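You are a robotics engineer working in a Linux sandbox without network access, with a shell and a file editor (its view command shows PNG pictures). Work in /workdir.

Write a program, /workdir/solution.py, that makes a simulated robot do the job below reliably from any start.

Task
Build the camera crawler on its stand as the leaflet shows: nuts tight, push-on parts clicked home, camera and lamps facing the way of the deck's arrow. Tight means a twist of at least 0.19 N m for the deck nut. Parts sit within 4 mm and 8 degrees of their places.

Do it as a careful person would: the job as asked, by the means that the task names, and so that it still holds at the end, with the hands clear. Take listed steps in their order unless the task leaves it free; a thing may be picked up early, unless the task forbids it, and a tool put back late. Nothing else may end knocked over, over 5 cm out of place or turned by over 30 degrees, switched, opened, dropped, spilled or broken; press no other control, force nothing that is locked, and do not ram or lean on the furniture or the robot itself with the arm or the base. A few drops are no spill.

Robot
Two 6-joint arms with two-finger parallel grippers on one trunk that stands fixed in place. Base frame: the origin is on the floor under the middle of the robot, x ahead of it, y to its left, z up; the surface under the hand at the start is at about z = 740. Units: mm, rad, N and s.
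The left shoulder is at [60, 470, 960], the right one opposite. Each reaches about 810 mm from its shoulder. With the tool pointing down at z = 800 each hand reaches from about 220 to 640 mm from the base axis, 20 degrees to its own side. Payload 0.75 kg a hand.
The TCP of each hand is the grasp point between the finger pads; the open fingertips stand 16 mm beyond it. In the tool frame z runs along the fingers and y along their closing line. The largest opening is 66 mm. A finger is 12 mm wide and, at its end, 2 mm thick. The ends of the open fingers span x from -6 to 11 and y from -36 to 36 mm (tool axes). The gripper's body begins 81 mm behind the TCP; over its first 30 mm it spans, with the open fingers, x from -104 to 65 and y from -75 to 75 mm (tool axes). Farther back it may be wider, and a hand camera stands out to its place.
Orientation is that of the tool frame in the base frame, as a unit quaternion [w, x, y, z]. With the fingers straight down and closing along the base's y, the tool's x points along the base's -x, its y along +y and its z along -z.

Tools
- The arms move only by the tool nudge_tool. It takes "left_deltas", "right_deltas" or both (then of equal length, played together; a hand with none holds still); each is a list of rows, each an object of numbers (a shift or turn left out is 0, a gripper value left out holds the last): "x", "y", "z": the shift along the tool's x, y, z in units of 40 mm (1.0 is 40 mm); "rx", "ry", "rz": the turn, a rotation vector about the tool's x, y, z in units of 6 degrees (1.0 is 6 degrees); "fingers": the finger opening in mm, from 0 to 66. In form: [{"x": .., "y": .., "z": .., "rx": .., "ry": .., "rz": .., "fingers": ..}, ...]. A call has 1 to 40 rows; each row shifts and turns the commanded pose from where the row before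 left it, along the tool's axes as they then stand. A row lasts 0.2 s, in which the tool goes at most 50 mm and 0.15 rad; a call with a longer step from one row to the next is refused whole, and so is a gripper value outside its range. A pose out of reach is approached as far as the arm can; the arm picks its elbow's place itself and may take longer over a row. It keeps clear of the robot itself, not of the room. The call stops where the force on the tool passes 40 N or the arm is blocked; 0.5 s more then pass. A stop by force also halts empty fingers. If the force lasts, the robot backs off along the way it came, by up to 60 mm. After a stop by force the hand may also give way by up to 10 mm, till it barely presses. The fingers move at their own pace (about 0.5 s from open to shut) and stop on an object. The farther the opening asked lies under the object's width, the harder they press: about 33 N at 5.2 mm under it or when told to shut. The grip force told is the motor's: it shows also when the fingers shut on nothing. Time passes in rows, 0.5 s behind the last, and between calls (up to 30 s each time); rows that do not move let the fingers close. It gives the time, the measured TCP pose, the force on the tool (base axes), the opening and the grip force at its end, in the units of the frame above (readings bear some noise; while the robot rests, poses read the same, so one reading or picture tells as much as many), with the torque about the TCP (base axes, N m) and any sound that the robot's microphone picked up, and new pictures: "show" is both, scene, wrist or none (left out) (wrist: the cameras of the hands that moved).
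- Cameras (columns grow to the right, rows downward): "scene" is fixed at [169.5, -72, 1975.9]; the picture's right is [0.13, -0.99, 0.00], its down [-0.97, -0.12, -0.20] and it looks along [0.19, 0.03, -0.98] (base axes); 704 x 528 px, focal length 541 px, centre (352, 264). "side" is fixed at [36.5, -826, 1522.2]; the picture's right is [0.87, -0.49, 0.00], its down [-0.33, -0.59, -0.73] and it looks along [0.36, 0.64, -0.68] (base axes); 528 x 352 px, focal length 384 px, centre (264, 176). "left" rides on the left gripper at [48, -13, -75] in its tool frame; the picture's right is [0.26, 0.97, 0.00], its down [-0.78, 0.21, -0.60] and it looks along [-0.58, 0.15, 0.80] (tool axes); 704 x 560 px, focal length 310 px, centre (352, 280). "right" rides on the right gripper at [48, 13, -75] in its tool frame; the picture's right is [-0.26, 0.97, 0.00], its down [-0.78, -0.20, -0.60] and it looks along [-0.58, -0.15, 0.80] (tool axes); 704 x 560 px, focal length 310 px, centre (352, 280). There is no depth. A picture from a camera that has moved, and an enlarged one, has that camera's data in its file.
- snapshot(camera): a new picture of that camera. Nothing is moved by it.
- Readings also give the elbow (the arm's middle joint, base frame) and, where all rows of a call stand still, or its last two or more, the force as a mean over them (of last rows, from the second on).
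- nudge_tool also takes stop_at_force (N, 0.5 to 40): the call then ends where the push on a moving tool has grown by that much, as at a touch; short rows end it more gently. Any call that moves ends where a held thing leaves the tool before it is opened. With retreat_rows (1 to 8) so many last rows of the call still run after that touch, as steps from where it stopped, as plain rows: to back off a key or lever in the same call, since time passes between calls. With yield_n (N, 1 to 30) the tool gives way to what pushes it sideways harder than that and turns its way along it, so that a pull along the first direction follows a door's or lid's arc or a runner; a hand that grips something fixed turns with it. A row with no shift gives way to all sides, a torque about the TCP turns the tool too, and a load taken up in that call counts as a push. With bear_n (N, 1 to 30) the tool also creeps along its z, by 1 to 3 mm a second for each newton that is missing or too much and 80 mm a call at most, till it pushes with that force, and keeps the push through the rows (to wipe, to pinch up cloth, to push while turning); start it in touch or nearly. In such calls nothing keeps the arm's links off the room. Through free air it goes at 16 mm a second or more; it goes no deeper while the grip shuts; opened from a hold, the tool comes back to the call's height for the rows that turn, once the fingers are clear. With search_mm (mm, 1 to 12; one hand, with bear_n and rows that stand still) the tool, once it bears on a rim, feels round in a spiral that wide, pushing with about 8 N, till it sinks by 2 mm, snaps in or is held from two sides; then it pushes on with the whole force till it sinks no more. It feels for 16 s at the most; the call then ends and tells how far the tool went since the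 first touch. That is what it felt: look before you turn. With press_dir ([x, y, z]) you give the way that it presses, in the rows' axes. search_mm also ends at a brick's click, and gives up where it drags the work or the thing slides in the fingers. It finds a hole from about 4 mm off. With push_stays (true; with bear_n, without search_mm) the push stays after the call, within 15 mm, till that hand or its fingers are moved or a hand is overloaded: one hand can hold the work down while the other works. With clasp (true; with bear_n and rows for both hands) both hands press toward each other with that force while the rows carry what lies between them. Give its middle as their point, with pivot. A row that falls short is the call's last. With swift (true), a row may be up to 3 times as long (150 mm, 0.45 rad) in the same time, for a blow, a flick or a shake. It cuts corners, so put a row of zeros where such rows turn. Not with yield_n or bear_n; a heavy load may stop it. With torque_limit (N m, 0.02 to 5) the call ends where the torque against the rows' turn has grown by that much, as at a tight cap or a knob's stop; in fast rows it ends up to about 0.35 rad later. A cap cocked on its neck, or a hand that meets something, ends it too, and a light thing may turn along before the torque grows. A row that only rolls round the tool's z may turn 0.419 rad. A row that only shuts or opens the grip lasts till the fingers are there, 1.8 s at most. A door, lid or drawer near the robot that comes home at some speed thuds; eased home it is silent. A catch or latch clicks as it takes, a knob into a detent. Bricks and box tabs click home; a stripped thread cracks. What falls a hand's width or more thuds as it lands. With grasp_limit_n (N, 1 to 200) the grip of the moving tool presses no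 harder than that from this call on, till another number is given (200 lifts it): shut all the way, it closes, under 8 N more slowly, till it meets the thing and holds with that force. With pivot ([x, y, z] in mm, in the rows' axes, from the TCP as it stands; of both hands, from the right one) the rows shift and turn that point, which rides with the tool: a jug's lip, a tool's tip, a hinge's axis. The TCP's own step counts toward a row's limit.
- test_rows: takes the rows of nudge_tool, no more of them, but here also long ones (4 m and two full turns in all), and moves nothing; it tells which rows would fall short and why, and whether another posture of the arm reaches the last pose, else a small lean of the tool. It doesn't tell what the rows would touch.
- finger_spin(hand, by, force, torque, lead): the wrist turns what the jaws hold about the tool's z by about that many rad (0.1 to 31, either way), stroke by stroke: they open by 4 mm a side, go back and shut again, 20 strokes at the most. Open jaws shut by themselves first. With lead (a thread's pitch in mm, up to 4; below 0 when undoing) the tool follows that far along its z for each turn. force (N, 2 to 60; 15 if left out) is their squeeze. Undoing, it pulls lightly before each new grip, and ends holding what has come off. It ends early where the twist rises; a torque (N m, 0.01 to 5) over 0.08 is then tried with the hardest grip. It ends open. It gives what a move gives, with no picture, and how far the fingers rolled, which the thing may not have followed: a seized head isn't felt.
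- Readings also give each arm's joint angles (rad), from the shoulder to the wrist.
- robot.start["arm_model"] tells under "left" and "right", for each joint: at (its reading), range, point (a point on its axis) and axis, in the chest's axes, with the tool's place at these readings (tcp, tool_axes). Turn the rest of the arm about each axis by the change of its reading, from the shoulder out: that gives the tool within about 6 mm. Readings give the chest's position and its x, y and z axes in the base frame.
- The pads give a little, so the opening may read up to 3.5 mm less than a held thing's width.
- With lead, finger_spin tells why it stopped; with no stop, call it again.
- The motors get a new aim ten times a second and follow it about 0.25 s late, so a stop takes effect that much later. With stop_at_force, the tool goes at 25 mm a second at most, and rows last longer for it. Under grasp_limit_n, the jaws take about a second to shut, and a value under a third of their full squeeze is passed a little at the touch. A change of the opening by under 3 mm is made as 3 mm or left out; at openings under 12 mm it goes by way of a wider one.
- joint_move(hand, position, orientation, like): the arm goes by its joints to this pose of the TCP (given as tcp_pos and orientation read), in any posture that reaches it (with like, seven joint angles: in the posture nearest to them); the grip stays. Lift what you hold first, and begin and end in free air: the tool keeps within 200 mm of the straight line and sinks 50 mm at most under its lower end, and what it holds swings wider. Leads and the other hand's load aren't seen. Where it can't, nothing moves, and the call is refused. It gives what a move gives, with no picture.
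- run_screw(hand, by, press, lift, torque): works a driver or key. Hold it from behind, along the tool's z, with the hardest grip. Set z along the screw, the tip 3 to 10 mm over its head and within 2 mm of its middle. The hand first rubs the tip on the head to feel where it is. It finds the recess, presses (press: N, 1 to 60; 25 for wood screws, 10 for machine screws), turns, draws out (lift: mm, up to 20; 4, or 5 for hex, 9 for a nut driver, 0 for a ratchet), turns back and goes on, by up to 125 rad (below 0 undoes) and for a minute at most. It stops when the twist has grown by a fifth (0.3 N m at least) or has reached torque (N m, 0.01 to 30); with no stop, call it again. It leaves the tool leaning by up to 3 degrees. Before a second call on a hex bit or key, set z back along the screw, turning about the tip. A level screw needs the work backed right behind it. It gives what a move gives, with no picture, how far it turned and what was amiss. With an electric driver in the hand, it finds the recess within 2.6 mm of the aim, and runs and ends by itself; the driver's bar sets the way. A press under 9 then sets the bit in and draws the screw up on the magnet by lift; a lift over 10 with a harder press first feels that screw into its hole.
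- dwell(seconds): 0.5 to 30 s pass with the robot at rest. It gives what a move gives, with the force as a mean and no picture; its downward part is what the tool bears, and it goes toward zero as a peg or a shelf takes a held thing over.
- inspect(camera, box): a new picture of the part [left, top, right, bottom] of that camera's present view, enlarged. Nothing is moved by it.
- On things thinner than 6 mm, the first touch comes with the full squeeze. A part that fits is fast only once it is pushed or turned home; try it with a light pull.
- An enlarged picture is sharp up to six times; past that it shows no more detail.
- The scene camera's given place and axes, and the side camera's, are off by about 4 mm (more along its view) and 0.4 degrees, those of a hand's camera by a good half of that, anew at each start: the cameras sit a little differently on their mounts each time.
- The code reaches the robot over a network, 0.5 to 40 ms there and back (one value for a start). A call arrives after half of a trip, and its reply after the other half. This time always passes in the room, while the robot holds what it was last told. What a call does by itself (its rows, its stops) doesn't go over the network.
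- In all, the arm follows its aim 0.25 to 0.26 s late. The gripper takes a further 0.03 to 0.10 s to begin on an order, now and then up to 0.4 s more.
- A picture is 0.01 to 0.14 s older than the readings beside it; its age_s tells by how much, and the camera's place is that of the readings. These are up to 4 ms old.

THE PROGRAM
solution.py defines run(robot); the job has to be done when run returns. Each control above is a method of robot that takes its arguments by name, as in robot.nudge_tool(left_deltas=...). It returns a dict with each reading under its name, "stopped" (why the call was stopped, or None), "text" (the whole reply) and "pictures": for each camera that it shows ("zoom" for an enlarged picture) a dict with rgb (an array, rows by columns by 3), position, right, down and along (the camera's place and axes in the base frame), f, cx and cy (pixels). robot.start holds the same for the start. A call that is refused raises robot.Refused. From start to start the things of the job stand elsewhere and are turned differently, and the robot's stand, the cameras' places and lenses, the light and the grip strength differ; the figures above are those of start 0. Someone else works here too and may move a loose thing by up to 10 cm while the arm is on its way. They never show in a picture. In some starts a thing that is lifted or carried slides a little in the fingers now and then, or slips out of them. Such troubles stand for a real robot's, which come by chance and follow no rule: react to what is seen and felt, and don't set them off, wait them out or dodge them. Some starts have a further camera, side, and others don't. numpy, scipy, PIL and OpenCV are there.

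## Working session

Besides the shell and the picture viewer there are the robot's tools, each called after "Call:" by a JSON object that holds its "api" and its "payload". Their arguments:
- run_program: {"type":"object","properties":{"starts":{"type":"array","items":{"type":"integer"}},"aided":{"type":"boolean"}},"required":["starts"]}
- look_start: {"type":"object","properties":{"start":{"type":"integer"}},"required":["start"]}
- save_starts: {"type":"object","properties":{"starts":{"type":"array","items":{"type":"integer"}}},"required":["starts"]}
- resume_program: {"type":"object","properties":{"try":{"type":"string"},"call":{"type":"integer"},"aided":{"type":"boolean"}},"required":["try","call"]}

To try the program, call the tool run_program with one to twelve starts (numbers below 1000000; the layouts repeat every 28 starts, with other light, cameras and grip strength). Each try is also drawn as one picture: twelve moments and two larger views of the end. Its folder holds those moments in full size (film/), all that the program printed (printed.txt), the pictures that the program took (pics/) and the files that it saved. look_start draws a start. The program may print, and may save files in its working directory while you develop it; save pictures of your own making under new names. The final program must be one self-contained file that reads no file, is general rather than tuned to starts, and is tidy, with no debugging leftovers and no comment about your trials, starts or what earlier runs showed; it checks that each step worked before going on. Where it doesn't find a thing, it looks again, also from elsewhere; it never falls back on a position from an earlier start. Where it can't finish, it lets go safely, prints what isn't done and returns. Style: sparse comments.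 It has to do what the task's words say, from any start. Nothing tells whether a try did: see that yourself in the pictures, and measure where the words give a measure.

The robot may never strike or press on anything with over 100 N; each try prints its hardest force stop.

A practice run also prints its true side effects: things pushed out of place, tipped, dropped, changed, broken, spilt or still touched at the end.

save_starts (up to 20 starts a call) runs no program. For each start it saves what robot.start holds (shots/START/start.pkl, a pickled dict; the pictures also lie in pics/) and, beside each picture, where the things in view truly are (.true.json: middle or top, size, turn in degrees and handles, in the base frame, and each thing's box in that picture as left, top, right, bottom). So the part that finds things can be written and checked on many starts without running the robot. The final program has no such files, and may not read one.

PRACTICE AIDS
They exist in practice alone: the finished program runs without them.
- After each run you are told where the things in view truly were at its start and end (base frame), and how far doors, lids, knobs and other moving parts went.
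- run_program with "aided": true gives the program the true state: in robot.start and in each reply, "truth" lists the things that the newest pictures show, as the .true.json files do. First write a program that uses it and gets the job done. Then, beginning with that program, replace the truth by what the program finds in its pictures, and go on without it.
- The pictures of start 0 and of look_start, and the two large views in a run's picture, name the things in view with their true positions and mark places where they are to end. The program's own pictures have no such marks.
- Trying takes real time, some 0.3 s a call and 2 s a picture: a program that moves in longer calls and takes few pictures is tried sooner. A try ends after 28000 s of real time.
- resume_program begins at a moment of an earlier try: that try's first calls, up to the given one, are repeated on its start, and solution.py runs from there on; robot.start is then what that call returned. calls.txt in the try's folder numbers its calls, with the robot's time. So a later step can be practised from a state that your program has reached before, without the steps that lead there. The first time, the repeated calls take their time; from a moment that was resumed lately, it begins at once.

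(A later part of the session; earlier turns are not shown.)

```bash
cd /workdir/dev; cat p1_geom.py p2_vision.py
```

```text
import itertools
from collections import namedtuple

import cv2
import numpy as np
from scipy.spatial import ConvexHull
from scipy.spatial.transform import Rotation

EX, EY, EZ = np.eye(3)
DEG = np.pi / 180
TABLE = 740.0


# ---------------------------------------------------------------- frames

def unit(v):
    v = np.asarray(v, float)
    return v / (np.linalg.norm(v, axis=-1, keepdims=True) + 1e-12)


def norm(v):
    return float(np.linalg.norm(v))


def rot(vector):
    return cv2.Rodrigues(np.asarray(vector, float))[0]


def rotvec(R):
    return Rotation.from_matrix(R[:3, :3]).as_rotvec()


def frame(p=(0, 0, 0), R=None):
    T = np.eye(4)
    T[:3, 3] = p
    if R is not None:
        T[:3, :3] = R
    return T


def shift(x=0.0, y=0.0, z=0.0):
    return frame((x, y, z))


def turn(axis, degrees):
    return frame(R=rot(np.asarray(axis) * degrees * DEG))


def inv(T):
    return frame(-T[:3, :3].T @ T[:3, 3], T[:3, :3].T)


def apply(T, points):
    return np.asarray(points, float) @ T[:3, :3].T + T[:3, 3]


def moved(T, step):
    """T shifted by step[:3] and turned by step[3:] about its own origin, in the outer axes."""
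    return frame(T[:3, 3] + step[:3], rot(step[3:]) @ T[:3, :3])


def gap(A, B):
    """The step that takes A to B."""
    return np.r_[B[:3, 3] - A[:3, 3], rotvec(B[:3, :3] @ A[:3, :3].T)]


def angle(a, b):
    return float(np.degrees(np.arccos(np.clip(unit(a) @ unit(b), -1, 1))))


def align(a, b):
    """The least turn that takes direction a to b."""
    return rot(unit(np.cross(a, b)) * angle(a, b) * DEG)


def heading(T):
    return float(np.degrees(np.arctan2(T[1, 0] - T[0, 1], T[0, 0] + T[1, 1])))


def skew(v):
    return np.array([[0, -v[2], v[1]], [v[2], 0, -v[0]], [-v[1], v[0], 0.0]])


# ---------------------------------------------------------------- solids

Solid = namedtuple("Solid", "planes corners paint axis radius rounding")
PLANES = 14


def hull(points, paint, rounding=0.0):
    points = np.asarray(points, float)
    faces = ConvexHull(points).equations
    planes = faces[np.unique(faces.round(5) + 0.0, axis=0, return_index=True)[1]]
    return Solid(planes, points, paint, None, 0.0, rounding)


def box(xs, ys, zs, paint, rounding=0.0):
    return hull(list(itertools.product(xs, ys, zs)), paint, rounding)


def rod(a, b, radius, paint, rims=True):
    a, b = np.array(a, float), np.array(b, float)
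    w = unit(b - a)
    u = unit(np.cross(w, EZ if abs(w[2]) < 0.9 else EX))
    corners = [c + radius * (i * u + j * np.cross(w, u)) for c in (a, b) for i in (-1, 1) for j in (-1, 1)]
    planes = np.array([np.r_[-w, w @ a], np.r_[w, -w @ b]])
    return Solid(planes, np.array(corners), paint, (a, b), radius, 0.0 if rims else 1.0)


def peg(x, y, zs, radius, paint):
    return rod((x, y, zs[0]), (x, y, zs[1]), radius, paint)


def walls(x, y, inner, thick, zs, paint):
    (a, b), t = inner, thick
    return [box((x + s * a, x + s * (a + t)), (y - b - t, y + b + t), zs, paint) for s in (-1, 1)] + \
           [box((x - a, x + a), (y + s * b, y + s * (b + t)), zs, paint) for s in (-1, 1)]


def solid_edges(s, pitch):
    """Rows of point, tangent, two face normals, rounding and radius along the solid's edges."""
    def along(a, b, n1, n2, rounding, radius):
        t = (np.arange(n := max(2, round(norm(b - a) / pitch)))[:, None] + 0.5) / n
        return np.c_[a + t * (b - a), np.tile(np.r_[unit(b - a), n1, n2, rounding, radius], (n, 1))]

    rows = []
    if s.axis is None:
        on = np.abs(s.corners @ s.planes[:, :3].T + s.planes[:, 3]) < 1e-4
        for i, j in itertools.combinations(range(len(s.corners)), 2):
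            faces = np.flatnonzero(on[i] & on[j])
            if len(faces) == 2 and norm(s.corners[i] - s.corners[j]) > 1:
                rows.append(along(s.corners[i], s.corners[j], *s.planes[faces, :3], s.rounding, 0))
        return np.vstack(rows)
    a, b = s.axis
    w = unit(b - a)
    if norm(b - a) > 1:
        rows += [along(a, b, w, w, 0, side * s.radius) for side in (-1, 1)]
    if not s.rounding:
        n = max(12, round(2 * np.pi * s.radius / pitch))
        u, t = unit(s.corners[2] - s.corners[0]), np.arange(n)[:, None] * 2 * np.pi / n
        out = np.cos(t) * u + np.sin(t) * np.cross(w, u)
        for c, cap in ((a, -w), (b, w)):
            rows.append(np.c_[c + s.radius * out, np.cross(w, out), out, np.tile(np.r_[cap, 0, 0], (n, 1))])
    return np.vstack(rows)


class Shape:
    """A union of convex solids, with sample points along its edges."""

    def __init__(self, solids, pitch=2.0):
        self.solids = solids
        self.planes = np.zeros((len(solids), max(len(s.planes) for s in solids), 4))
        self.planes[:, :, 3] = -1e6
        for i, s in enumerate(solids):
            self.planes[i, :len(s.planes)] = s.planes
        self.lo = np.array([s.corners.min(0) for s in solids])
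        self.hi = np.array([s.corners.max(0) for s in solids])
        pick = np.array(list(itertools.product((0, 1), repeat=3)), bool)
        self.corners = np.where(pick, self.hi[:, None], self.lo[:, None])
        self.middle = (self.lo.min(0) + self.hi.max(0)) / 2
        self.reach = norm(self.hi.max(0) - self.middle)
        self.radius = np.array([s.radius for s in solids])
        self.base = np.array([s.axis[0] if s.axis else EZ for s in solids])
        self.axis = np.array([unit(s.axis[1] - s.axis[0]) if s.axis else EZ for s in solids])
        self.paint = np.array([s.paint for s in solids])
        edges = np.vstack([solid_edges(s, pitch) for s in solids])
        both, first, second = (self.distance(edges[:, :3] + 0.02 * (i * edges[:, 6:9] + j * edges[:, 9:12])) > 0
                               for i, j in ((1, 1), (1, -1), (-1, 1)))
        tube = edges[:, 13] != 0
        hollow = ~tube & ~both & (first ^ second)
        edges[hollow & first, 9:12] *= -1
        edges[hollow & second, 6:9] *= -1
        edges[hollow, 12] = 0
        self.edges = edges[tube | hollow | (both & first & second)]

    def distance(self, points):
        """A lower bound of each point's distance from the shape; below zero inside."""
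        d = (np.einsum("nc,mkc->nmk", points, self.planes[:, :, :3], optimize=True) + self.planes[:, :, 3]).max(2)
        tube = self.radius > 0
        if tube.any():
            off = np.linalg.norm(np.cross(points[:, None] - self.base[tube], self.axis[tube]), axis=2)
            d[:, tube] = np.maximum(d[:, tube], off - self.radius[tube])
        return d.min(1)

    def cast(self, T, rays):
        """Depth, paint and normal where rays (z = 1) from a camera meet the shape, which stands at T before it."""
        depth, paint, normal = np.full(len(rays), np.inf), np.full(len(rays), -1), np.zeros((len(rays), 3))
        c = apply(T, self.corners)
        uv = c[..., :2] / np.maximum(c[..., 2:], 0.5)
        lo, hi = uv.min(1), uv.max(1)
        near = (rays[:, :1] >= lo[:, 0]) & (rays[:, :1] <= hi[:, 0]) & (rays[:, 1:2] >= lo[:, 1]) & (rays[:, 1:2] <= hi[:, 1])
        i, j = np.nonzero(near & (c[..., 2].max(1) > 1))
        if not len(i):
            return depth, paint, normal
        eye, d = inv(T)[:3, 3], rays[i] @ T[:3, :3]
        slope = np.einsum("nkc,nc->nk", self.planes[j, :, :3], d) + 1e-12
        t = -(self.planes[..., :3] @ eye + self.planes[..., 3])[j] / slope
        enter = np.where(slope < 0, t, -np.inf)
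        face = enter.argmax(1)
        t0, t1, n = enter.max(1), np.where(slope > 0, t, np.inf).min(1), self.planes[j, face, :3]
        k = np.flatnonzero(self.radius[j] > 0)
        if len(k):
            w, o = self.axis[j[k]], eye - self.base[j[k]]
            o, e = o - w * (o * w).sum(1)[:, None], d[k] - w * (d[k] * w).sum(1)[:, None]
            a, b = (e * e).sum(1) + 1e-12, (o * e).sum(1)
            disc = b * b - a * ((o * o).sum(1) - self.radius[j[k]] ** 2)
            root = np.sqrt(np.abs(disc))
            first = np.where(disc > 0, (-b - root) / a, 1e9)
            n[k] = np.where((first > t0[k])[:, None], unit(o + first[:, None] * e), n[k])
            t0[k], t1[k] = np.maximum(t0[k], first), np.minimum(t1[k], (-b + root) / a)
        hit = np.flatnonzero((t0 < t1) & (t0 > 1))
        hit = hit[np.argsort(-t0[hit], kind="stable")]
        depth[i[hit]], paint[i[hit]], normal[i[hit]] = t0[hit], self.paint[j[hit]], n[hit] @ T[:3, :3].T
        return depth, paint, normal


# ---------------------------------------------------------------- pictures

ORANGE, RED, YELLOW, GREEN, MOSS, BLUE, WOOD, SLATE, BLACK, WHITE, METAL, FINGER, ANY = range(13)
COLOURS = np.array([(215, 120, 60), (170, 45, 42), (205, 160, 35), (60, 135, 70), (70, 110, 88), (65, 100, 185),
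                    (190, 165, 115), (72, 73, 80), (38, 38, 40), (215, 212, 205), (150, 150, 155), (25, 25, 25),
                    (140, 140, 140)], np.float32)
TOLERANCE = np.array([0.3, 0.36, 0.28, 0.26, 0.2, 0.3, 0.2, 0.22, 0.26, 0.2, 0.4, 0.3, 9], np.float32)
TINT = np.array([[0.707, -0.707, 0], [0.408, 0.408, -0.816]], np.float32).T


def tint(rgb):
    return rgb @ TINT / (rgb.mean(-1, keepdims=True) + 12)


TINTS = tint(COLOURS)


class View:
    """A picture with its camera; T is the camera's pose (x right, y down, z along)."""

    def __init__(self, rgb, f, cx, cy, T):
        self.rgb, self.f, self.centre, self.T = rgb, f, np.array([cx, cy]), T
        self.size = np.array(rgb.shape[1::-1])
        smooth = cv2.GaussianBlur(rgb.astype(np.float32), (0, 0), 0.7)
        self.maps = np.dstack([smooth, np.zeros(smooth.shape[:2], np.float32)])

    @classmethod
    def of(cls, picture):
        u, _, vt = np.linalg.svd(np.array([picture[k] for k in ("right", "down", "along")], float).T)
        return cls(picture["rgb"], picture["f"], picture["cx"], picture["cy"], frame(picture["position"], u @ vt))

    def shrunk(self, k):
        if k < 1.25:
            return self
        rgb = cv2.resize(self.rgb, None, fx=1 / k, fy=1 / k, interpolation=cv2.INTER_AREA)
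        return View(rgb, self.f / k, *(self.centre / k), self.T)

    def pixels(self, points):
        c = apply(inv(self.T), points)
        return self.centre + self.f * c[..., :2] / np.maximum(c[..., 2:], 1)

    def grain(self, point):
        """Millimetres a pixel at that point."""
        return max(apply(inv(self.T), point)[2], 20) / self.f

    def shows(self, point, margin=0):
        uv = self.pixels(point)
        return ((uv > margin) & (uv < self.size - margin)).all(-1)

    def on_level(self, uv, z):
        uv = np.asarray(uv, float)
        d = np.concatenate([(uv - self.centre) / self.f, np.ones_like(uv[..., :1])], -1) @ self.T[:3, :3].T
        return self.T[:3, 3] + d * (z - self.T[2, 3]) / d[..., 2:]

    def sample(self, uv):
        flat = (uv - 0.5).astype(np.float32).reshape(len(uv), -1, 2)
        out = cv2.remap(self.maps, flat, None, cv2.INTER_LINEAR, borderMode=cv2.BORDER_REPLICATE)
        return out[..., :3].reshape(*uv.shape[:-1], 3)


def cast(things, eye, rays):
    """Depth, paint and normal of the nearest of (shape, pose) pairs along each ray of a camera at eye."""
    depth, paint, normal = np.full(len(rays), 1e4), np.full(len(rays), ANY), np.tile(eye[2, :3], (len(rays), 1))
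    if len(rays):
        lo, hi, back = rays.min(0)[:2], rays.max(0)[:2], inv(eye)
        for shape, T in things:
            T = back @ T
            c = apply(T, shape.middle)
            if c[2] > 1.5 * shape.reach:
                uv = c[:2] / c[2]
                if norm(uv - np.clip(uv, lo, hi)) > shape.reach * (1 + norm(uv)) / (c[2] - shape.reach):
                    continue
            d, p, n = shape.cast(T, rays)
            k = d < depth
            depth[k], paint[k], normal[k] = d[k], p[k], n[k]
    return depth, paint, normal


Outline = namedtuple("Outline", "points across paints shades weight")


def crests(edges, eye):
    """Where the edge points appear from eye: round edges and tubes show their outermost line."""
    sight = unit(eye - edges[:, :3])
    side = unit(np.cross(edges[:, 3:6], sight))
    n1, n2, rounding, radius = edges[:, 6:9], edges[:, 9:12], edges[:, 12:13], edges[:, 13:]
    facing = 1 * ((n1 * sight).sum(1) > 0) + ((n2 * sight).sum(1) > 0)
    facing[radius[:, 0] != 0] = 1
    out = np.where(radius != 0, side * np.sign(radius), unit(n1 + n2))
    sharp = edges[:, :3] + side * radius
    crest = np.where((facing == 1)[:, None], side * np.sign((side * out).sum(1))[:, None], out)
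    return sharp + rounding * (crest - n1 - n2), sharp + 0.06 * out, side, facing, np.abs((edges[:, 3:6] * sight).sum(1))


def outline(view, shape, T, others=(), most=900):
    """The shape's edge points that the view should show, with the paint and brightness on either side."""
    C = inv(view.T) @ T
    points, outside, side, facing, lean = crests(shape.edges, inv(C)[:3, 3])
    c = apply(C, outside)
    k = np.flatnonzero((facing > 0) & (c[:, 2] > 15) & (lean < 0.97) & view.shows(apply(T, points), 4))
    k = k[np.unique(np.linspace(0, len(k) - 1, min(len(k), 2 * most)).astype(int))] if len(k) else k
    things = [(shape, T), *others]
    k = k[cast(things, view.T, c[k] / c[k, 2:])[0] > c[k, 2] - 0.8]
    across = unit((side[k] @ C[:3, :3].T)[:, :2])
    rays, step = c[k] / c[k, 2:], np.c_[across, np.zeros(len(k))] * 1.3 / view.f
    depth, paints, normals = (a.reshape(2, len(k), *a.shape[1:]) for a in cast(things, view.T, np.r_[rays - step, rays + step]))
    crease = (normals[0] * normals[1]).sum(1) < 0.85
    jump = np.abs(depth[0] - depth[1]) > 4 + 8 * c[k, 2] / view.f
    weight = np.where(paints[0] != paints[1], 1.0, np.where(crease, 0.6, 0.3 * jump))
    weight *= np.where((facing[k] == 2) & (shape.edges[k, 12] > 0), 0.4, 1) * (paints != FINGER).all(0)
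    weight *= np.sqrt(1 - lean[k] ** 2)
    shades = COLOURS.mean(1)[paints] * (0.68 + 0.32 * normals @ view.T[2, :3])
    keep = weight > 0
    return Outline(points[k][keep], across[keep], paints.T[keep], shades.T[keep], weight[keep])


def likeness(line, a, b):
    """From 0 to 1: how much the colours a and b, on the two sides of each edge point, look like that edge."""
    la, lb = a.mean(-1), b.mean(-1)
    ta, tb = tint(a), tint(b)
    step = (lb - la) / (0.5 * (la + lb) + 20)
    contrast = np.sqrt(step ** 2 + 2 * ((tb - ta) ** 2).sum(-1))
    score = contrast ** 2 / (contrast ** 2 + 0.1 ** 2)

    def match(t, paint):
        return np.exp(-0.5 * (((t - TINTS[paint][:, None]) ** 2).sum(-1) / TOLERANCE[paint][:, None] ** 2) ** 2)

    pa, pb = line.paints.T
    for own, other, t in ((pa, pb, ta), (pb, pa, tb)):
        score *= 0.06 + 0.94 * match(t, own)
        score *= 1 - 0.85 * ((own != other) & (other <= BLUE))[:, None] * match(t, other) * (1 - match(t, own) * (own != ANY)[:, None])
    expected = np.log(line.shades[:, 1] / line.shades[:, 0])
    shiny, vivid = (line.paints == METAL).any(1), (line.paints <= BLUE).any(1) & (pa != pb)
    sure = np.clip((np.abs(expected) - np.where(shiny | vivid, 0.8, 0.2)) * 3, 0, 0.9)
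    return score * (1 - sure[:, None] * (step * np.sign(expected)[:, None] < 0)), contrast


def edge_choices(view, line, T, span):
    """For each edge point the three best edges across it: their offsets in pixels and their likeness."""
    uv = view.pixels(apply(T, line.points))
    t = np.arange(-span - 2, span + 3.0)
    along = line.across[:, ::-1] * (1, -1)
    at = uv[:, None] + t[:, None] * line.across[:, None]
    strip = sum(view.sample(at + s * along[:, None]) for s in (-1.2, 0, 1.2)) / 3
    slope = np.linalg.norm(strip[:, 2:] - strip[:, :-2], axis=2)
    left, mid, right = slope[:, :-2], slope[:, 1:-1], slope[:, 2:]
    score = likeness(line, strip[:, :-4], strip[:, 4:])[0] * ((mid >= left) & (mid > right))
    offset = t[2:-2] + np.clip(0.5 * (left - right) / np.minimum(left - 2 * mid + right, -1e-6), -0.5, 0.5)
    best = np.argsort(-score, axis=1)[:, :3]
    return (uv * line.across).sum(1)[:, None] + np.take_along_axis(offset, best, 1), np.take_along_axis(score, best, 1)


def best_shift(view, line, T, span):
    """The shift in pixels at which the outline fits best, and how well."""
    k = np.unique(np.linspace(0, len(line.weight) - 1, 160).astype(int))
    line = Outline(*(a[k] for a in line))
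    steps = np.array([s for s in itertools.product(range(-span, span + 1), repeat=2) if norm(s) <= span + 0.5], float)
    at = view.pixels(apply(T, line.points))[:, None] + steps
    score = line.weight @ likeness(line, *(view.sample(at + s * line.across[:, None]) for s in (-1.1, 1.1)))[0]
    score /= line.weight.sum()
    best = np.argmax(score * (1 - 0.15 * (steps ** 2).sum(1) / span ** 2))
    return steps[best], float(score[best])


def spread(mm, degrees):
    """Information matrix of a pose known to so many mm and degrees (one value each, or one per axis)."""
    return np.diag(1 / np.r_[np.ones(3) * mm, np.ones(3) * degrees * DEG] ** 2)


Fit = namedtuple("Fit", "T score count info")


def fit(views, shape, T, prior, others=(), spans=(6, 3, 2), start=None):
    """Refine the pose by the shape's edges in the views; prior is the information that T itself carries."""
    guess, T = T, T if start is None else start
    score, count, info = 0.0, 0.0, prior
    for span in spans:
        seen = []
        for view in views:
            line = outline(view, shape, T, others(view) if callable(others) else others)
            if len(line.weight) > 3:
                seen.append((view, line, *edge_choices(view, line, T, span)))
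        if not seen:
            return Fit(T, 0.0, 0.0, prior)
        for width in np.geomspace(span * 0.7, max(span * 0.25, 0.6), 4):
            info, pull, hits, count = prior.copy(), prior @ gap(T, guess), 0.0, 0.0
            for view, line, places, scores in seen:
                world = apply(T, line.points)
                c = apply(inv(view.T), world)
                misses = places - (view.pixels(world) * line.across).sum(1)[:, None]
                odds = scores * np.exp(-0.5 * (misses / width) ** 2)
                pick = odds.argmax(1)[:, None]
                miss, w = np.take_along_axis(misses, pick, 1)[:, 0], odds.max(1) * line.weight
                g = np.c_[line.across, -(line.across * c[:, :2]).sum(1) / c[:, 2]] * view.f / c[:, 2:] @ view.T[:3, :3].T
                J = np.c_[g, np.cross(world - T[:3, 3], g)]
                trust = w / (1 + len(w) / 150) / (width ** 2 + (0.25 / view.grain(T[:3, 3])) ** 2)
                info += J.T @ (J * trust[:, None])
                pull += J.T @ (miss * trust)
                slack = max(1.0, 0.5 / view.grain(T[:3, 3]))
                hits += line.weight @ (scores * np.exp(-0.5 * (misses / slack) ** 2)).max(1)
                count += line.weight.sum()
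            T = moved(T, np.linalg.solve(info, pull))
            score = hits / count
    return Fit(T, float(score), float(count), info)


def mosaic(whole, tiles):
    """One large view made of enlarged pictures from the same camera."""
    k = tiles[0].f / whole.f
    rgb = cv2.resize(whole.rgb, None, fx=k, fy=k, interpolation=cv2.INTER_LINEAR)
    for tile in tiles:
        a = tiles[0].f / tile.f
        M = np.c_[np.eye(2) * a, k * whole.centre - 0.5 - a * (tile.centre - 0.5)]
        where = cv2.warpAffine(np.full(tile.rgb.shape[:2], 255, np.uint8), M, rgb.shape[1::-1]) == 255
        part = cv2.warpAffine(tile.rgb, M, rgb.shape[1::-1], flags=cv2.INTER_CUBIC, borderMode=cv2.BORDER_REPLICATE)[where]
        rgb[where] = np.clip(part * (rgb[where].mean(0) / part.mean(0)), 0, 255)
    return View(rgb, whole.f * k, *(whole.centre * k), whole.T)
```

```bash
cd /workdir/dev; cat p3_kin.py exp0.py mk.sh pm.py par.json data.py util.py
```

```text
# ---------------------------------------------------------------- kinematics

SIDES = {"left": 1, "right": -1}
UPPER, ELBOW_BEND, FOREARM, HAND = 305.85, 0.19595, 300.0, 199.7
LOWEST = np.array([-3.05, -1.81, 0.035, -3.05, -1.83, -3.05])
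HIGHEST = np.array([3.05, 1.22, 3.1, 3.05, 2.19, 3.05])


def shoulder(side):
    return np.array([60.0, 470.0 * SIDES[side], 960.0])


def chain(side, q):
    """The tool's pose and each joint's point and axis; all joints count as the right arm's do."""
    R1 = rot(EZ * q[0])
    elbow = shoulder(side) + R1 @ rot(EY * (q[1] + ELBOW_BEND))[:, 2] * UPPER
    R3 = R1 @ rot(EY * (q[1] + q[2]))
    wrist = elbow + R3[:, 2] * FOREARM
    R5 = R3 @ rot(EZ * q[3]) @ rot(EY * q[4])
    points = np.array([shoulder(side), shoulder(side), elbow, wrist, wrist, wrist])
    axes = np.array([EZ, R1[:, 1], R1[:, 1], R3[:, 2], R5[:, 1], R5[:, 2]])
    return frame(wrist + R5[:, 2] * HAND, R5 @ rot(EZ * q[5])), points, axes


def forward(side, q):
    return chain(side, q)[0]


def jacobian(side, q):
    T, points, axes = chain(side, q)
    return np.c_[np.cross(axes, T[:3, 3] - points), axes].T


def inverse(side, T):
    """Joint angles, elbow up and wrist bent down, for one pose or a stack of them; nan out of reach."""
    w = T[..., :3, 3] - HAND * T[..., :3, 2] - shoulder(side)
    flat, d = np.hypot(w[..., 0], w[..., 1]), np.linalg.norm(w, axis=-1)
    c = (d ** 2 - UPPER ** 2 - FOREARM ** 2) / (2 * UPPER * FOREARM)
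    bend = np.arccos(np.where(np.abs(c) < 1, c, np.nan))
    q0 = np.arctan2(w[..., 1], w[..., 0])
    q1 = np.arctan2(flat, w[..., 2]) - np.arctan2(FOREARM * np.sin(bend), UPPER + FOREARM * np.cos(bend)) - ELBOW_BEND
    q2 = bend + ELBOW_BEND
    s0, c0, s, c = np.sin(q0), np.cos(q0), np.sin(q1 + q2), np.cos(q1 + q2)
    back = np.stack([np.stack(r, -1) for r in ((c0 * c, s0 * c, -s), (-s0, c0, 0 * s), (c0 * s, s0 * s, c))], -2)
    W = back @ T[..., :3, :3]
    return np.stack([q0, q1, q2, np.arctan2(W[..., 1, 2], W[..., 0, 2]), np.arccos(np.clip(W[..., 2, 2], -1, 1)),
                     np.arctan2(W[..., 2, 1], -W[..., 2, 0])], -1)


def row_between(A, B):
    step = inv(A) @ B
    return dict(zip(("x", "y", "z", "rx", "ry", "rz"), map(float, np.r_[step[:3, 3] / 40, rotvec(step) / (6 * DEG)])))
import pickle, json, time
np.set_printoptions(precision=2, suppress=True, linewidth=200)
def outward(h, p, tilt=0., spin=0.):
    az = np.arctan2(p[1] - shoulder(h)[1], p[0] - shoulder(h)[0])
    return frame(p, rot(EZ*az) @ rot(EY*(np.pi - tilt*DEG)) @ rot(EZ*spin*DEG))
def rpose(r, h):
    q = r[h + "_orientation"]; return frame(r[h + "_tcp_pos"], Rotation.from_quat([*q[1:], q[0]]).as_matrix())
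class Rb:
    def __init__(s, robot):
        s.robot = robot; s.r = robot.start; s.cmd = {h: rpose(s.r, h) for h in SIDES}; s.log = []
    def rows(s, h, Ts):
        out = []
        for T in Ts: out.append(row_between(s.cmd[h], T)); s.cmd[h] = T
        return out
    def send(s, h, rows, tag="", **kw):
        while rows:
            s.r = s.robot.nudge_tool(**{h + "_deltas": rows[:40]}, **kw); rows = rows[40:]
        s.log.append((tag, h, s.cmd[h], {k: v for k, v in s.r.items() if k not in ("truth", "text")}))
        return s.r
    def joints(s, h, q, fingers=None, hold=0, **kw):
        q0 = inverse(h, s.cmd[h]); n = 1
        while True:
            Ts = [forward(h, q0 + (q - q0) * i / n) for i in range(n + 1)]
            g = np.array([gap(a, b) for a, b in zip(Ts, Ts[1:])])
            if np.linalg.norm(g[:, :3], axis=1).max() < 45 and np.linalg.norm(g[:, 3:], axis=1).max() < 0.14: break
            n += 1
        rows = s.rows(h, Ts[1:] + Ts[-1:] * hold)
        if fingers is not None:
            for x in rows: x["fingers"] = fingers
        return s.send(h, rows, **kw)
    def go(s, h, T, **kw):
        q = inverse(h, T); assert np.isfinite(q).all(), T
        return s.joints(h, q, **kw)
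    def park(s, hs=SIDES):
        for h in hs: s.go(h, outward(h, [70, SIDES[h] * 210., 1050]))
    def zoom(s, cam, P, size, c=None):
        v = View.of(c or s.robot.snapshot(camera=cam)["pictures"][cam])
        w = min(v.size[0], max(v.size[0] / 6, size / v.grain(P) * v.size[0] / v.size[1])); half = v.size / v.size[0] * w / 2
        uv = np.clip(v.pixels(P), half, v.size - half)
        return s.robot.inspect(camera=cam, box=[float(x) for x in np.r_[uv - half, uv + half]])
    def dump(s): pickle.dump(s.log, open("log.pkl", "wb"))
#!/bin/bash
# mk.sh experiment.py : experiment script on top of the helper
cd /workdir/dev; cat p1_geom.py p2_vision.py p3_kin.py exp0.py $1 > ../solution.py
# parametric models for measuring
exec(open('/workdir/dev/p1_geom.py').read()); exec(open('/workdir/dev/p2_vision.py').read())
from types import SimpleNamespace as NS
S=(-1,1)
PAR=dict(
stand=dict(bx=85,by=48,bz=8,x=55,y=36,z=46,tx=35,ty=28,ty2=30.5,tz=52,top=56,r=1.5,x2=52.5),
chassis=dict(wy=27,wx=56.5,top=24,px=36,py=18,pz=6,a=60.5,b=95.5,c=99.5,iy=4,oy=45.5,ey=49.5,fz=6,nx=5,nz=17,lx=125,ly=27,lz=6,gx=114,gy=15,gr=3,gz=18,sr=7.2,sz=41,br=2.5,bz=61,st=50,bt=2,gt=2),
deck=dict(x=100,y=48,t=4,hx=50,hr=3.7,si=9.7,so=15.7,sz=22,rx=38,ry=40.5,rr=3,rz=14,lx=82,ly=30,lh=4,lz=12,ax=86,ay=36,ar=2.5,az=14,t0=68,t1=96,ty=23,tw=2.5,tz=10,a0=72,a1=96,aw=9,at=1.3,rt=1.9,lt=2.8,lc=2.5),
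wheel=dict(x=17,y=20,z=17,R=37,t0=30,t1=52,hr=21,hy=52.5,lx=12,l0=-14,l1=8,ar=3,cr=4.5),
battery=dict(x=35,y=17.5,z=13.3,r=1.5),
bumper=dict(x=11,y=45,z=20,hy=15,hr=3.6,r=1),
radio=dict(x=12,y=20,z=12,r=1.5),
camera=dict(p=9,z0=46,z1=82,x0=-24,x1=24,y=20,lr=12,lx=36,lz=64,r=3),
lamp=dict(s=8,z0=10,z1=34,x0=-13,x1=13,y=13,lr=9,lx=14.5,lz=22,r=2,h=4.4),
nut=dict(R=12.3,z0=11,z1=25,r=8,h=2.6),
antenna=dict(R=5,z0=20,r=3,z1=95),
bar=dict(x=38,r=6,R=7,fz=10,z=93,b=18),
)
def pin(x,y,z0,z1,r,tip,paint=METAL): return [rod((x,y,z0),(x,y,z1-1.5),r,paint,False),peg(x,y,(z1-.9,z1),tip,paint)]
def stand(p):
    out=[box((-p.bx,p.bx),(-p.by,p.by),(0,p.bz),MOSS,p.r),box((-p.x,p.x),(-p.y,p.y),(p.bz,p.z),MOSS)]
    for i in S:
        for j in S: out.append(hull([(i*x,j*y,z) for z,X,Y in ((p.z,p.x,p.ty),(p.tz,p.x,p.ty),(p.top,p.x2,p.ty2)) for x in (p.tx,X) for y in (Y,p.y)],MOSS))
    return out
def chassis(p):
    Z=(0,p.top); m=(p.a+p.b)/2
    out=[box((-p.px,p.px),(-p.py,p.py),(0,p.pz),SLATE)]
    for i in S:
        out+=[box((-p.px,p.px),(i*p.py,i*p.wy),Z,SLATE),box((i*p.px,i*p.wx),(-p.wy,p.wy),Z,SLATE),
          box((i*p.wx,i*p.a),(-p.ey,p.ey),Z,SLATE),box((i*p.b,i*p.c),(-p.ey,p.ey),Z,SLATE),box((i*p.a,i*p.b),(-p.iy,p.iy),Z,SLATE),
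          box((i*p.c,i*p.lx),(-p.ly,p.ly),(0,p.lz),SLATE),
          peg(i*p.st,0,(p.top,p.sz),p.sr,METAL),*pin(i*p.st,0,p.sz,p.bz,p.br,p.bt)]
        for j in S:
            Y=(j*p.oy,j*p.ey)
            out+=[box((i*p.a,i*p.b),(j*p.iy,j*p.oy),(0,p.fz),SLATE),box((i*p.a,i*(m-p.nx)),Y,Z,SLATE),box((i*p.b,i*(m+p.nx)),Y,Z,SLATE),box((i*(m-p.nx),i*(m+p.nx)),Y,(0,p.nz),SLATE),*pin(i*p.gx,j*p.gy,p.lz,p.gz,p.gr,p.gt)]
    return out
def deck(p):
    out=[box((-p.x,p.x),(-p.y,p.y),(0,p.t),ORANGE),*walls(0,0,(p.si,p.si),p.so-p.si,(p.t,p.sz),ORANGE),
         *walls(-(p.t0+p.t1)/2,0,((p.t1-p.t0)/2-p.tw,p.ty-p.tw),p.tw,(p.t,p.tz),ORANGE),
         hull([(x,y,z) for x,y in ((p.a0,p.aw),(p.a0,-p.aw),(p.a1,0)) for z in (p.t-1,p.t+0.1)],WHITE)]
    for i in S:
        out+=[peg(i*p.hx,0,(p.t-.5,p.t+.05),p.hr,BLACK),*pin(-p.ax,i*p.ay,p.t,p.az,p.ar,p.at),hull([(p.lx+a*h,i*p.ly+b*h,z) for h,z in ((p.lh,p.t),(p.lh,p.lz-p.lc),(p.lt,p.lz)) for a in S for b in S],BLACK)]
        out+=[x for j in S for x in pin(i*p.rx,j*p.ry,p.t,p.rz,p.rr,p.rt)]
    return out
def wheel(p):
    return [box((-p.x,p.x),(-p.y,p.y),(-p.z,p.z),METAL),box((-p.lx,p.lx),(p.l0,p.l1),(p.z-1,p.z+.2),BLACK),rod((0,p.t0,0),(0,p.t1,0),p.R,BLACK),
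            rod((0,p.t0-(p.hy-p.t1),0),(0,p.hy,0),p.hr,YELLOW),rod((0,p.y,0),(0,p.t0,0),p.ar,METAL)]
def battery(p): return [box((-p.x,p.x),(-p.y,p.y),(-p.z,p.z),BLUE,p.r)]
def radio(p): return [box((-p.x,p.x),(-p.y,p.y),(-p.z,p.z),GREEN,p.r)]
def bumper(p): return [box((-p.x,p.x),(-p.y,p.y),(0,p.z),RED,p.r)]+[peg(0,i*p.hy,(-.05,p.z+.05),p.hr,BLACK) for i in S]
def camera(p): return [box((-p.p,p.p),(-p.p,p.p),(0,p.z0),BLACK),box((p.x0,p.x1),(-p.y,p.y),(p.z0,p.z1),WHITE,p.r),rod((p.x1,0,p.lz),(p.lx,0,p.lz),p.lr,BLACK)]
def lamp(p): return [*walls(0,0,(p.h,p.h),p.s-p.h,(0,p.z0),YELLOW),box((p.x0,p.x1),(-p.y,p.y),(p.z0,p.z1),YELLOW,p.r),rod((p.x1-1,0,p.lz),(p.lx,0,p.lz),p.lr,METAL)]
def nut(p): return [peg(0,0,(0,p.z0),p.r,METAL),peg(0,0,(p.z0,p.z1),p.R,METAL),peg(0,0,(p.z1-.5,p.z1+.05),p.h,BLACK)]
def antenna(p): return [peg(0,0,(0,p.z0),p.R,BLACK),peg(0,0,(p.z0,p.z1),p.r,BLACK)]
def bar(p):
    path=[(p.x,0,p.fz)]+[(p.x-p.b+p.b*np.cos(a),0,p.z-p.b+p.b*np.sin(a)) for a in np.linspace(0,np.pi/2,4)]
    path+= [(-x,y,z) for x,y,z in path[::-1]]
    return [peg(i*p.x,0,(0,p.fz),p.R,BLACK) for i in S]+[rod(a,b,p.r,METAL,False) for a,b in zip(path,path[1:])]
PAR.setdefault('blade',dict(x0=0.5,x1=9.5,y0=0,y1=2,z=16,X0=-11.5,X1=21.5,Y0=5.3,Y1=18.5,W=33))
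def blade(p): return [hull([(x,s*(p.W+y),z) for xs,ys,z in (((p.x0,p.x1),(p.y0,p.y1),p.z),((p.X0,p.X1),(p.Y0,p.Y1),-36)) for x in xs for y in ys],BLACK) for s in S]
def make(n,par=None,pitch=2.0):
    sh=Shape(globals()[n](NS(**(par or PAR[n]))),pitch/2 if n=='blade' else pitch)
    if n=='blade': sh.edges=sh.edges[sh.edges[:,2]>-25]
    return sh
def draw(view,shape,T,others=(),k=2,pad=14,size=None,img=None):
    line=outline(view,shape,T,others,3000); uv=view.pixels(apply(T,line.points))
    if not len(uv): return np.zeros((10,10,3),np.uint8)
    lo=np.maximum(uv.min(0)-pad,0).astype(int); hi=np.minimum(uv.max(0)+pad,view.size).astype(int)
    if size: k=size/max(hi-lo)
    im=cv2.resize(view.rgb[lo[1]:hi[1],lo[0]:hi[0]],None,fx=k,fy=k,interpolation=cv2.INTER_CUBIC)
    g=255*(np.arange(256)/255)**0.75; im=g.astype(np.uint8)[im]
    for p in (uv-lo)*k-0.5: cv2.circle(im,tuple((p*16).astype(int)),14,(255,0,255),-1,cv2.LINE_AA,4)
    return im

from scipy.spatial import cKDTree
def coarse(view,shape,T,mm,others=(),grain=None,turns=(0,)):
    g=view.grain(T[:3,3]); v=view.shrunk((grain or mm/10)/g); best=(-1,T)
    for a in turns:
        T1=T@turn(EZ,a); line=outline(v,shape,T1,others)
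        if len(line.weight)<8: continue
        s,sc=best_shift(v,line,T1,int(np.ceil(mm/v.grain(T[:3,3]))))
        if sc>best[0]: best=(sc,moved(T1,np.r_[v.T[:3,:2]@s*v.grain(T[:3,3]),0,0,0]))
    return best[1],v
def tune(n,obs,fixed=(),iters=4,sig=3.0,span=5):
    """obs: list of [view,T,prior,others]"""
    par=PAR[n]; keys=[k for k in par if k not in fixed]
    for it in range(iters):
        sh=make(n,par); dE=[]
        for k in keys:
            e2=make(n,{**par,k:par[k]+0.004}).edges
            j=cKDTree(e2).query(sh.edges)[1]; d=(e2[j]-sh.edges)/0.004; d[np.abs(d).max(1)>3]=0; dE.append(d)
        H=np.eye(len(keys))/sig**2; b=np.zeros(len(keys)); sc=[]
        for o in obs:
            v,T,prior,others=o
            F=fit([v],sh,T,prior,others,spans=(4,2)); T=o[1]=F.T; sc.append(F.score)
            line=outline(v,sh,T,others,2500); sp=max(2,int(round(span*(1-it/iters)*min(1.5,0.5/v.grain(T[:3,3]))))+1)
            places,scores=edge_choices(v,line,T,sp); eye=inv(T)[:3,:3]@v.T[:3,3]+inv(T)[:3,3]
            P0=crests(sh.edges,eye)[0]; idx=cKDTree(P0).query(line.points)[1]
            world=apply(T,line.points); c=apply(inv(v.T),world)
            misses=places-(v.pixels(world)*line.across).sum(1)[:,None]; odds=scores*np.exp(-.5*(misses/(sp*.55))**2)
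            miss=np.take_along_axis(misses,odds.argmax(1)[:,None],1)[:,0]; w=odds.max(1)*line.weight/3
            g=np.c_[line.across,-(line.across*c[:,:2]).sum(1)/c[:,2]]*v.f/c[:,2:]@v.T[:3,:3].T
            w=w/(1+(0.2/v.grain(T[:3,3]))**2)
            Jp=np.c_[g,np.cross(world-T[:3,3],g)]; gl=g@T[:3,:3]
            Js=np.stack([((crests(sh.edges[idx]+0.004*d[idx],eye)[0]-P0[idx])/0.004*gl).sum(1) for d in dE],1)
            A=Jp.T@(Jp*w[:,None])+prior; B=Js.T@(Jp*w[:,None]); K=B@np.linalg.inv(A)
            H+=Js.T@(Js*w[:,None])-K@B.T; b+=Js.T@(w*miss)-K@(Jp.T@(w*miss))
        d=np.linalg.solve(H,b)
        for k,x in zip(keys,d): par[k]=round(par[k]+float(np.clip(x*1.3,-2,2)),2)
    sd=np.sqrt(np.diag(np.linalg.inv(H)))
    print(n,len(obs),'score',np.round(np.percentile(sc,[0,50,100]),2),' '.join(f"{k}={par[k]}"+('?' if s>.3 else '') for k,s in zip(keys,sd)))
    json.dump(PAR,open('/workdir/dev/par.json','w'))
import json,os
if os.path.exists('/workdir/dev/par.json'):
    for n,p in json.load(open('/workdir/dev/par.json')).items():
        PAR[n].update({k:v for k,v in p.items() if k in PAR[n]})
def fingers(w):
    p=NS(**PAR['blade']); out=[]
    for s in S:
        out+=[hull([(x,s*(w/2+y),z) for xs,ys,z in (((p.x0-1,p.x1+1),(-.5,1.5),p.z+1),((-27,23),(6,28),-52)) for x in xs for y in ys],FINGER),
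              rod((22,s*(w/2+5),-48),(22,s*(w/2+24),-48),10.5,FINGER),box((-24,24),(s*(w/2+6),s*(w/2+28)),(-82,-52),FINGER)]
    return Shape(out,50)
def mount(st,h):
    v=View.of(st['pictures'][h]); C=inv(rpose(st,h))@v.T; v=View(v.rgb,v.f,*v.centre,C); sh=make('blade')
    F=max([fit([v],sh,np.eye(4),spread(2,0.25),spans=(8,4,2),start=coarse(v,sh,shift(z=z),5,grain=0.5)[0]) for z in (-2.5,0,2.5)],key=lambda f:f.score)
    return inv(F.T)@C
exec(open('/workdir/dev/p3_kin.py').read()); exec(open('/workdir/dev/exp0.py').read())
def seek(view,shape,T,prior,others,mm,turns=(0,),depths=(0,)):
    c=apply(T,shape.middle); g=view.grain(c); G=max(mm/11,g); rough=view.shrunk(G/g); G=rough.grain(c); ray=unit(c-view.T[:3,3]); best=None
    for a in turns:
      for d in depths:
        T1=frame(c+ray*d,rot(ray*a*DEG))@shift(*-c)@T; line=outline(rough,shape,T1,others)
        if len(line.weight)<8: continue
        s,_=best_shift(rough,line,T1,int(np.ceil(mm/G)))
        F=fit([rough],shape,T,prior,others,spans=(4,3),start=moved(T1,np.r_[rough.T[:3,:2]@s*G,0,0,0]))
        if best is None or F.score>best.score: best=F
    if best is None: return Fit(T,0,0,prior)
    while G>g*1.2:
        G=max(G/2.5,g); best=fit([view.shrunk(G/g)],shape,T,prior,others,spans=(5,3),start=best.T)
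    return best
{"stand": {"bx": 85, "by": 48, "bz": 12, "x": 55, "y": 36, "z": 45.5, "tx": 34, "ty": 28.8, "ty2": 31, "tz": 52, "top": 56, "r": 2, "x2": 53.5}, "chassis": {"wy": 28, "wx": 56, "top": 24, "px": 35.6, "py": 18.1, "pz": 12.4, "a": 60.4, "b": 95.6, "c": 100, "iy": 4.4, "oy": 45.6, "ey": 49.5, "fz": 8.3, "nx": 4.6, "nz": 15.2, "lx": 125, "ly": 26, "lz": 8, "gx": 113, "gy": 16, "gr": 2.9, "gz": 23.5, "sr": 7.3, "sz": 42, "br": 2.9, "bz": 60, "st": 50, "bt": 1.9, "gt": 1.7}, "deck": {"x": 100, "y": 48.01, "t": 4, "hx": 50, "hr": 3.8, "si": 9.4, "so": 15.3, "sz": 22, "rx": 38, "ry": 40, "rr": 3, "rz": 15.2, "lx": 82.2, "ly": 30, "lh": 4, "lz": 15, "ax": 86, "ay": 38, "ar": 2.6, "az": 15.5, "t0": 68.2, "t1": 95.6, "ty": 23, "tw": 2.4, "tz": 10, "a0": 72, "a1": 97.3, "aw": 9.4, "at": 1.3, "rt": 1.6, "lt": 2.7, "lc": 2}, "wheel": {"x": 17, "y": 20, "z": 16, "R": 38, "t0": 31.6, "t1": 51.6, "hr": 22, "hy": 52.3, "lx": 12.2, "l0": -16.8, "l1": 1.9, "ar": 2, "cr": 4.5}, "battery": {"x": 35, "y": 17.5, "z": 13.3, "r": 2}, "bumper": {"x": 11, "y": 45, "z": 20, "hy": 16, "hr": 3.6, "r": 0}, "radio": {"x": 12, "y": 20, "z": 12, "r": 2}, "camera": {"p": 9, "z0": 46, "z1": 82, "x0": -26, "x1": 22, "y": 20, "lr": 13, "lx": 34, "lz": 64, "r": 3.5}, "lamp": {"s": 9, "z0": 12, "z1": 36, "x0": -14, "x1": 14, "y": 12, "lr": 9.3, "lx": 15, "lz": 24, "r": 2.5, "h": 4.5}, "nut": {"R": 12.3, "z0": 11, "z1": 25, "r": 9, "h": 3.3}, "antenna": {"R": 5, "z0": 20, "r": 3, "z1": 95}, "bar": {"x": 38, "r": 5, "R": 7, "fz": 14, "z": 94, "b": 16.5}, "blade": {"x0": -1.44, "x1": 8.79, "y0": 0, "y1": 0.8, "z": 16.51, "X0": -20.44, "X1": 18.7, "Y0": 5.3, "Y1": 26.05, "W": 33}}from util import *; from pm import *
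def scene(s):
    d=sorted(glob.glob(f'/workdir/runs/*_start{s}/truth.json'))[0][:-11]
    tiles=[View.of(load(f)) for f in sorted(glob.glob(d+'/pics/*zoom.png'))]
    return mosaic(View.of(load(d+'/pics/002_scene.png')),[t for t in tiles if abs(t.f/tiles[0].f-1)<.01]),json.load(open(d+'/truth.json'))
NAME={'work stand':'stand','crawler chassis':'chassis','crawler deck':'deck','drive wheel unit':'wheel','battery pack':'battery','crawler bumper':'bumper','radio receiver':'radio','mast camera':'camera','deck nut':'nut','roll bar':'bar'}
def pic(v): return dict(rgb=v.rgb,f=v.f,cx=v.centre[0],cy=v.centre[1],position=v.T[:3,3],right=v.T[:3,0],down=v.T[:3,1],along=v.T[:3,2])
import json,glob,os,numpy as np,cv2
from PIL import Image
np.set_printoptions(precision=2, suppress=True, linewidth=200)
def load(png):
    c=json.load(open(png[:-4]+'.json'))
    for k in ('position','right','down','along'): c[k]=np.array(c[k],float)
    c['rgb']=np.array(Image.open(png).convert('RGB'))
    return c
def proj(c,P):
    d=np.asarray(P,float)-c['position']; z=d@c['along']
    return np.stack([c['cx']+c['f']*(d@c['right'])/z,c['cy']+c['f']*(d@c['down'])/z],-1)
def ortho(cs,x0=220,x1=820,y0=-640,y1=900,z=750,s=1.0):
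    X,Y=np.meshgrid(np.arange(x1,x0,-s),np.arange(y1,y0,-s),indexing='ij')
    P=np.stack([X,Y,np.full_like(X,z)],-1)
    out=np.zeros(X.shape+(3,),np.uint8)
    for c in cs:
        uv=(proj(c,P)-0.5).astype(np.float32); h,w=c['rgb'].shape[:2]
        m=(uv[...,0]>=0)&(uv[...,0]<=w-1)&(uv[...,1]>=0)&(uv[...,1]<=h-1)
        out[m]=cv2.remap(c['rgb'],uv[...,0],uv[...,1],cv2.INTER_LINEAR)[m]
    return out
def save(im,name='m'): Image.fromarray(im).save(f'/workdir/pics/{name}.png')
def tile(ims,cols):
    h=max(i.shape[0] for i in ims);w=max(i.shape[1] for i in ims)
    W=np.zeros((h*((len(ims)+cols-1)//cols),w*min(cols,len(ims)),3),np.uint8)
    for k,i in enumerate(ims): W[(k//cols)*h:(k//cols)*h+i.shape[0],(k%cols)*w:(k%cols)*w+i.shape[1]]=i
    return W
```

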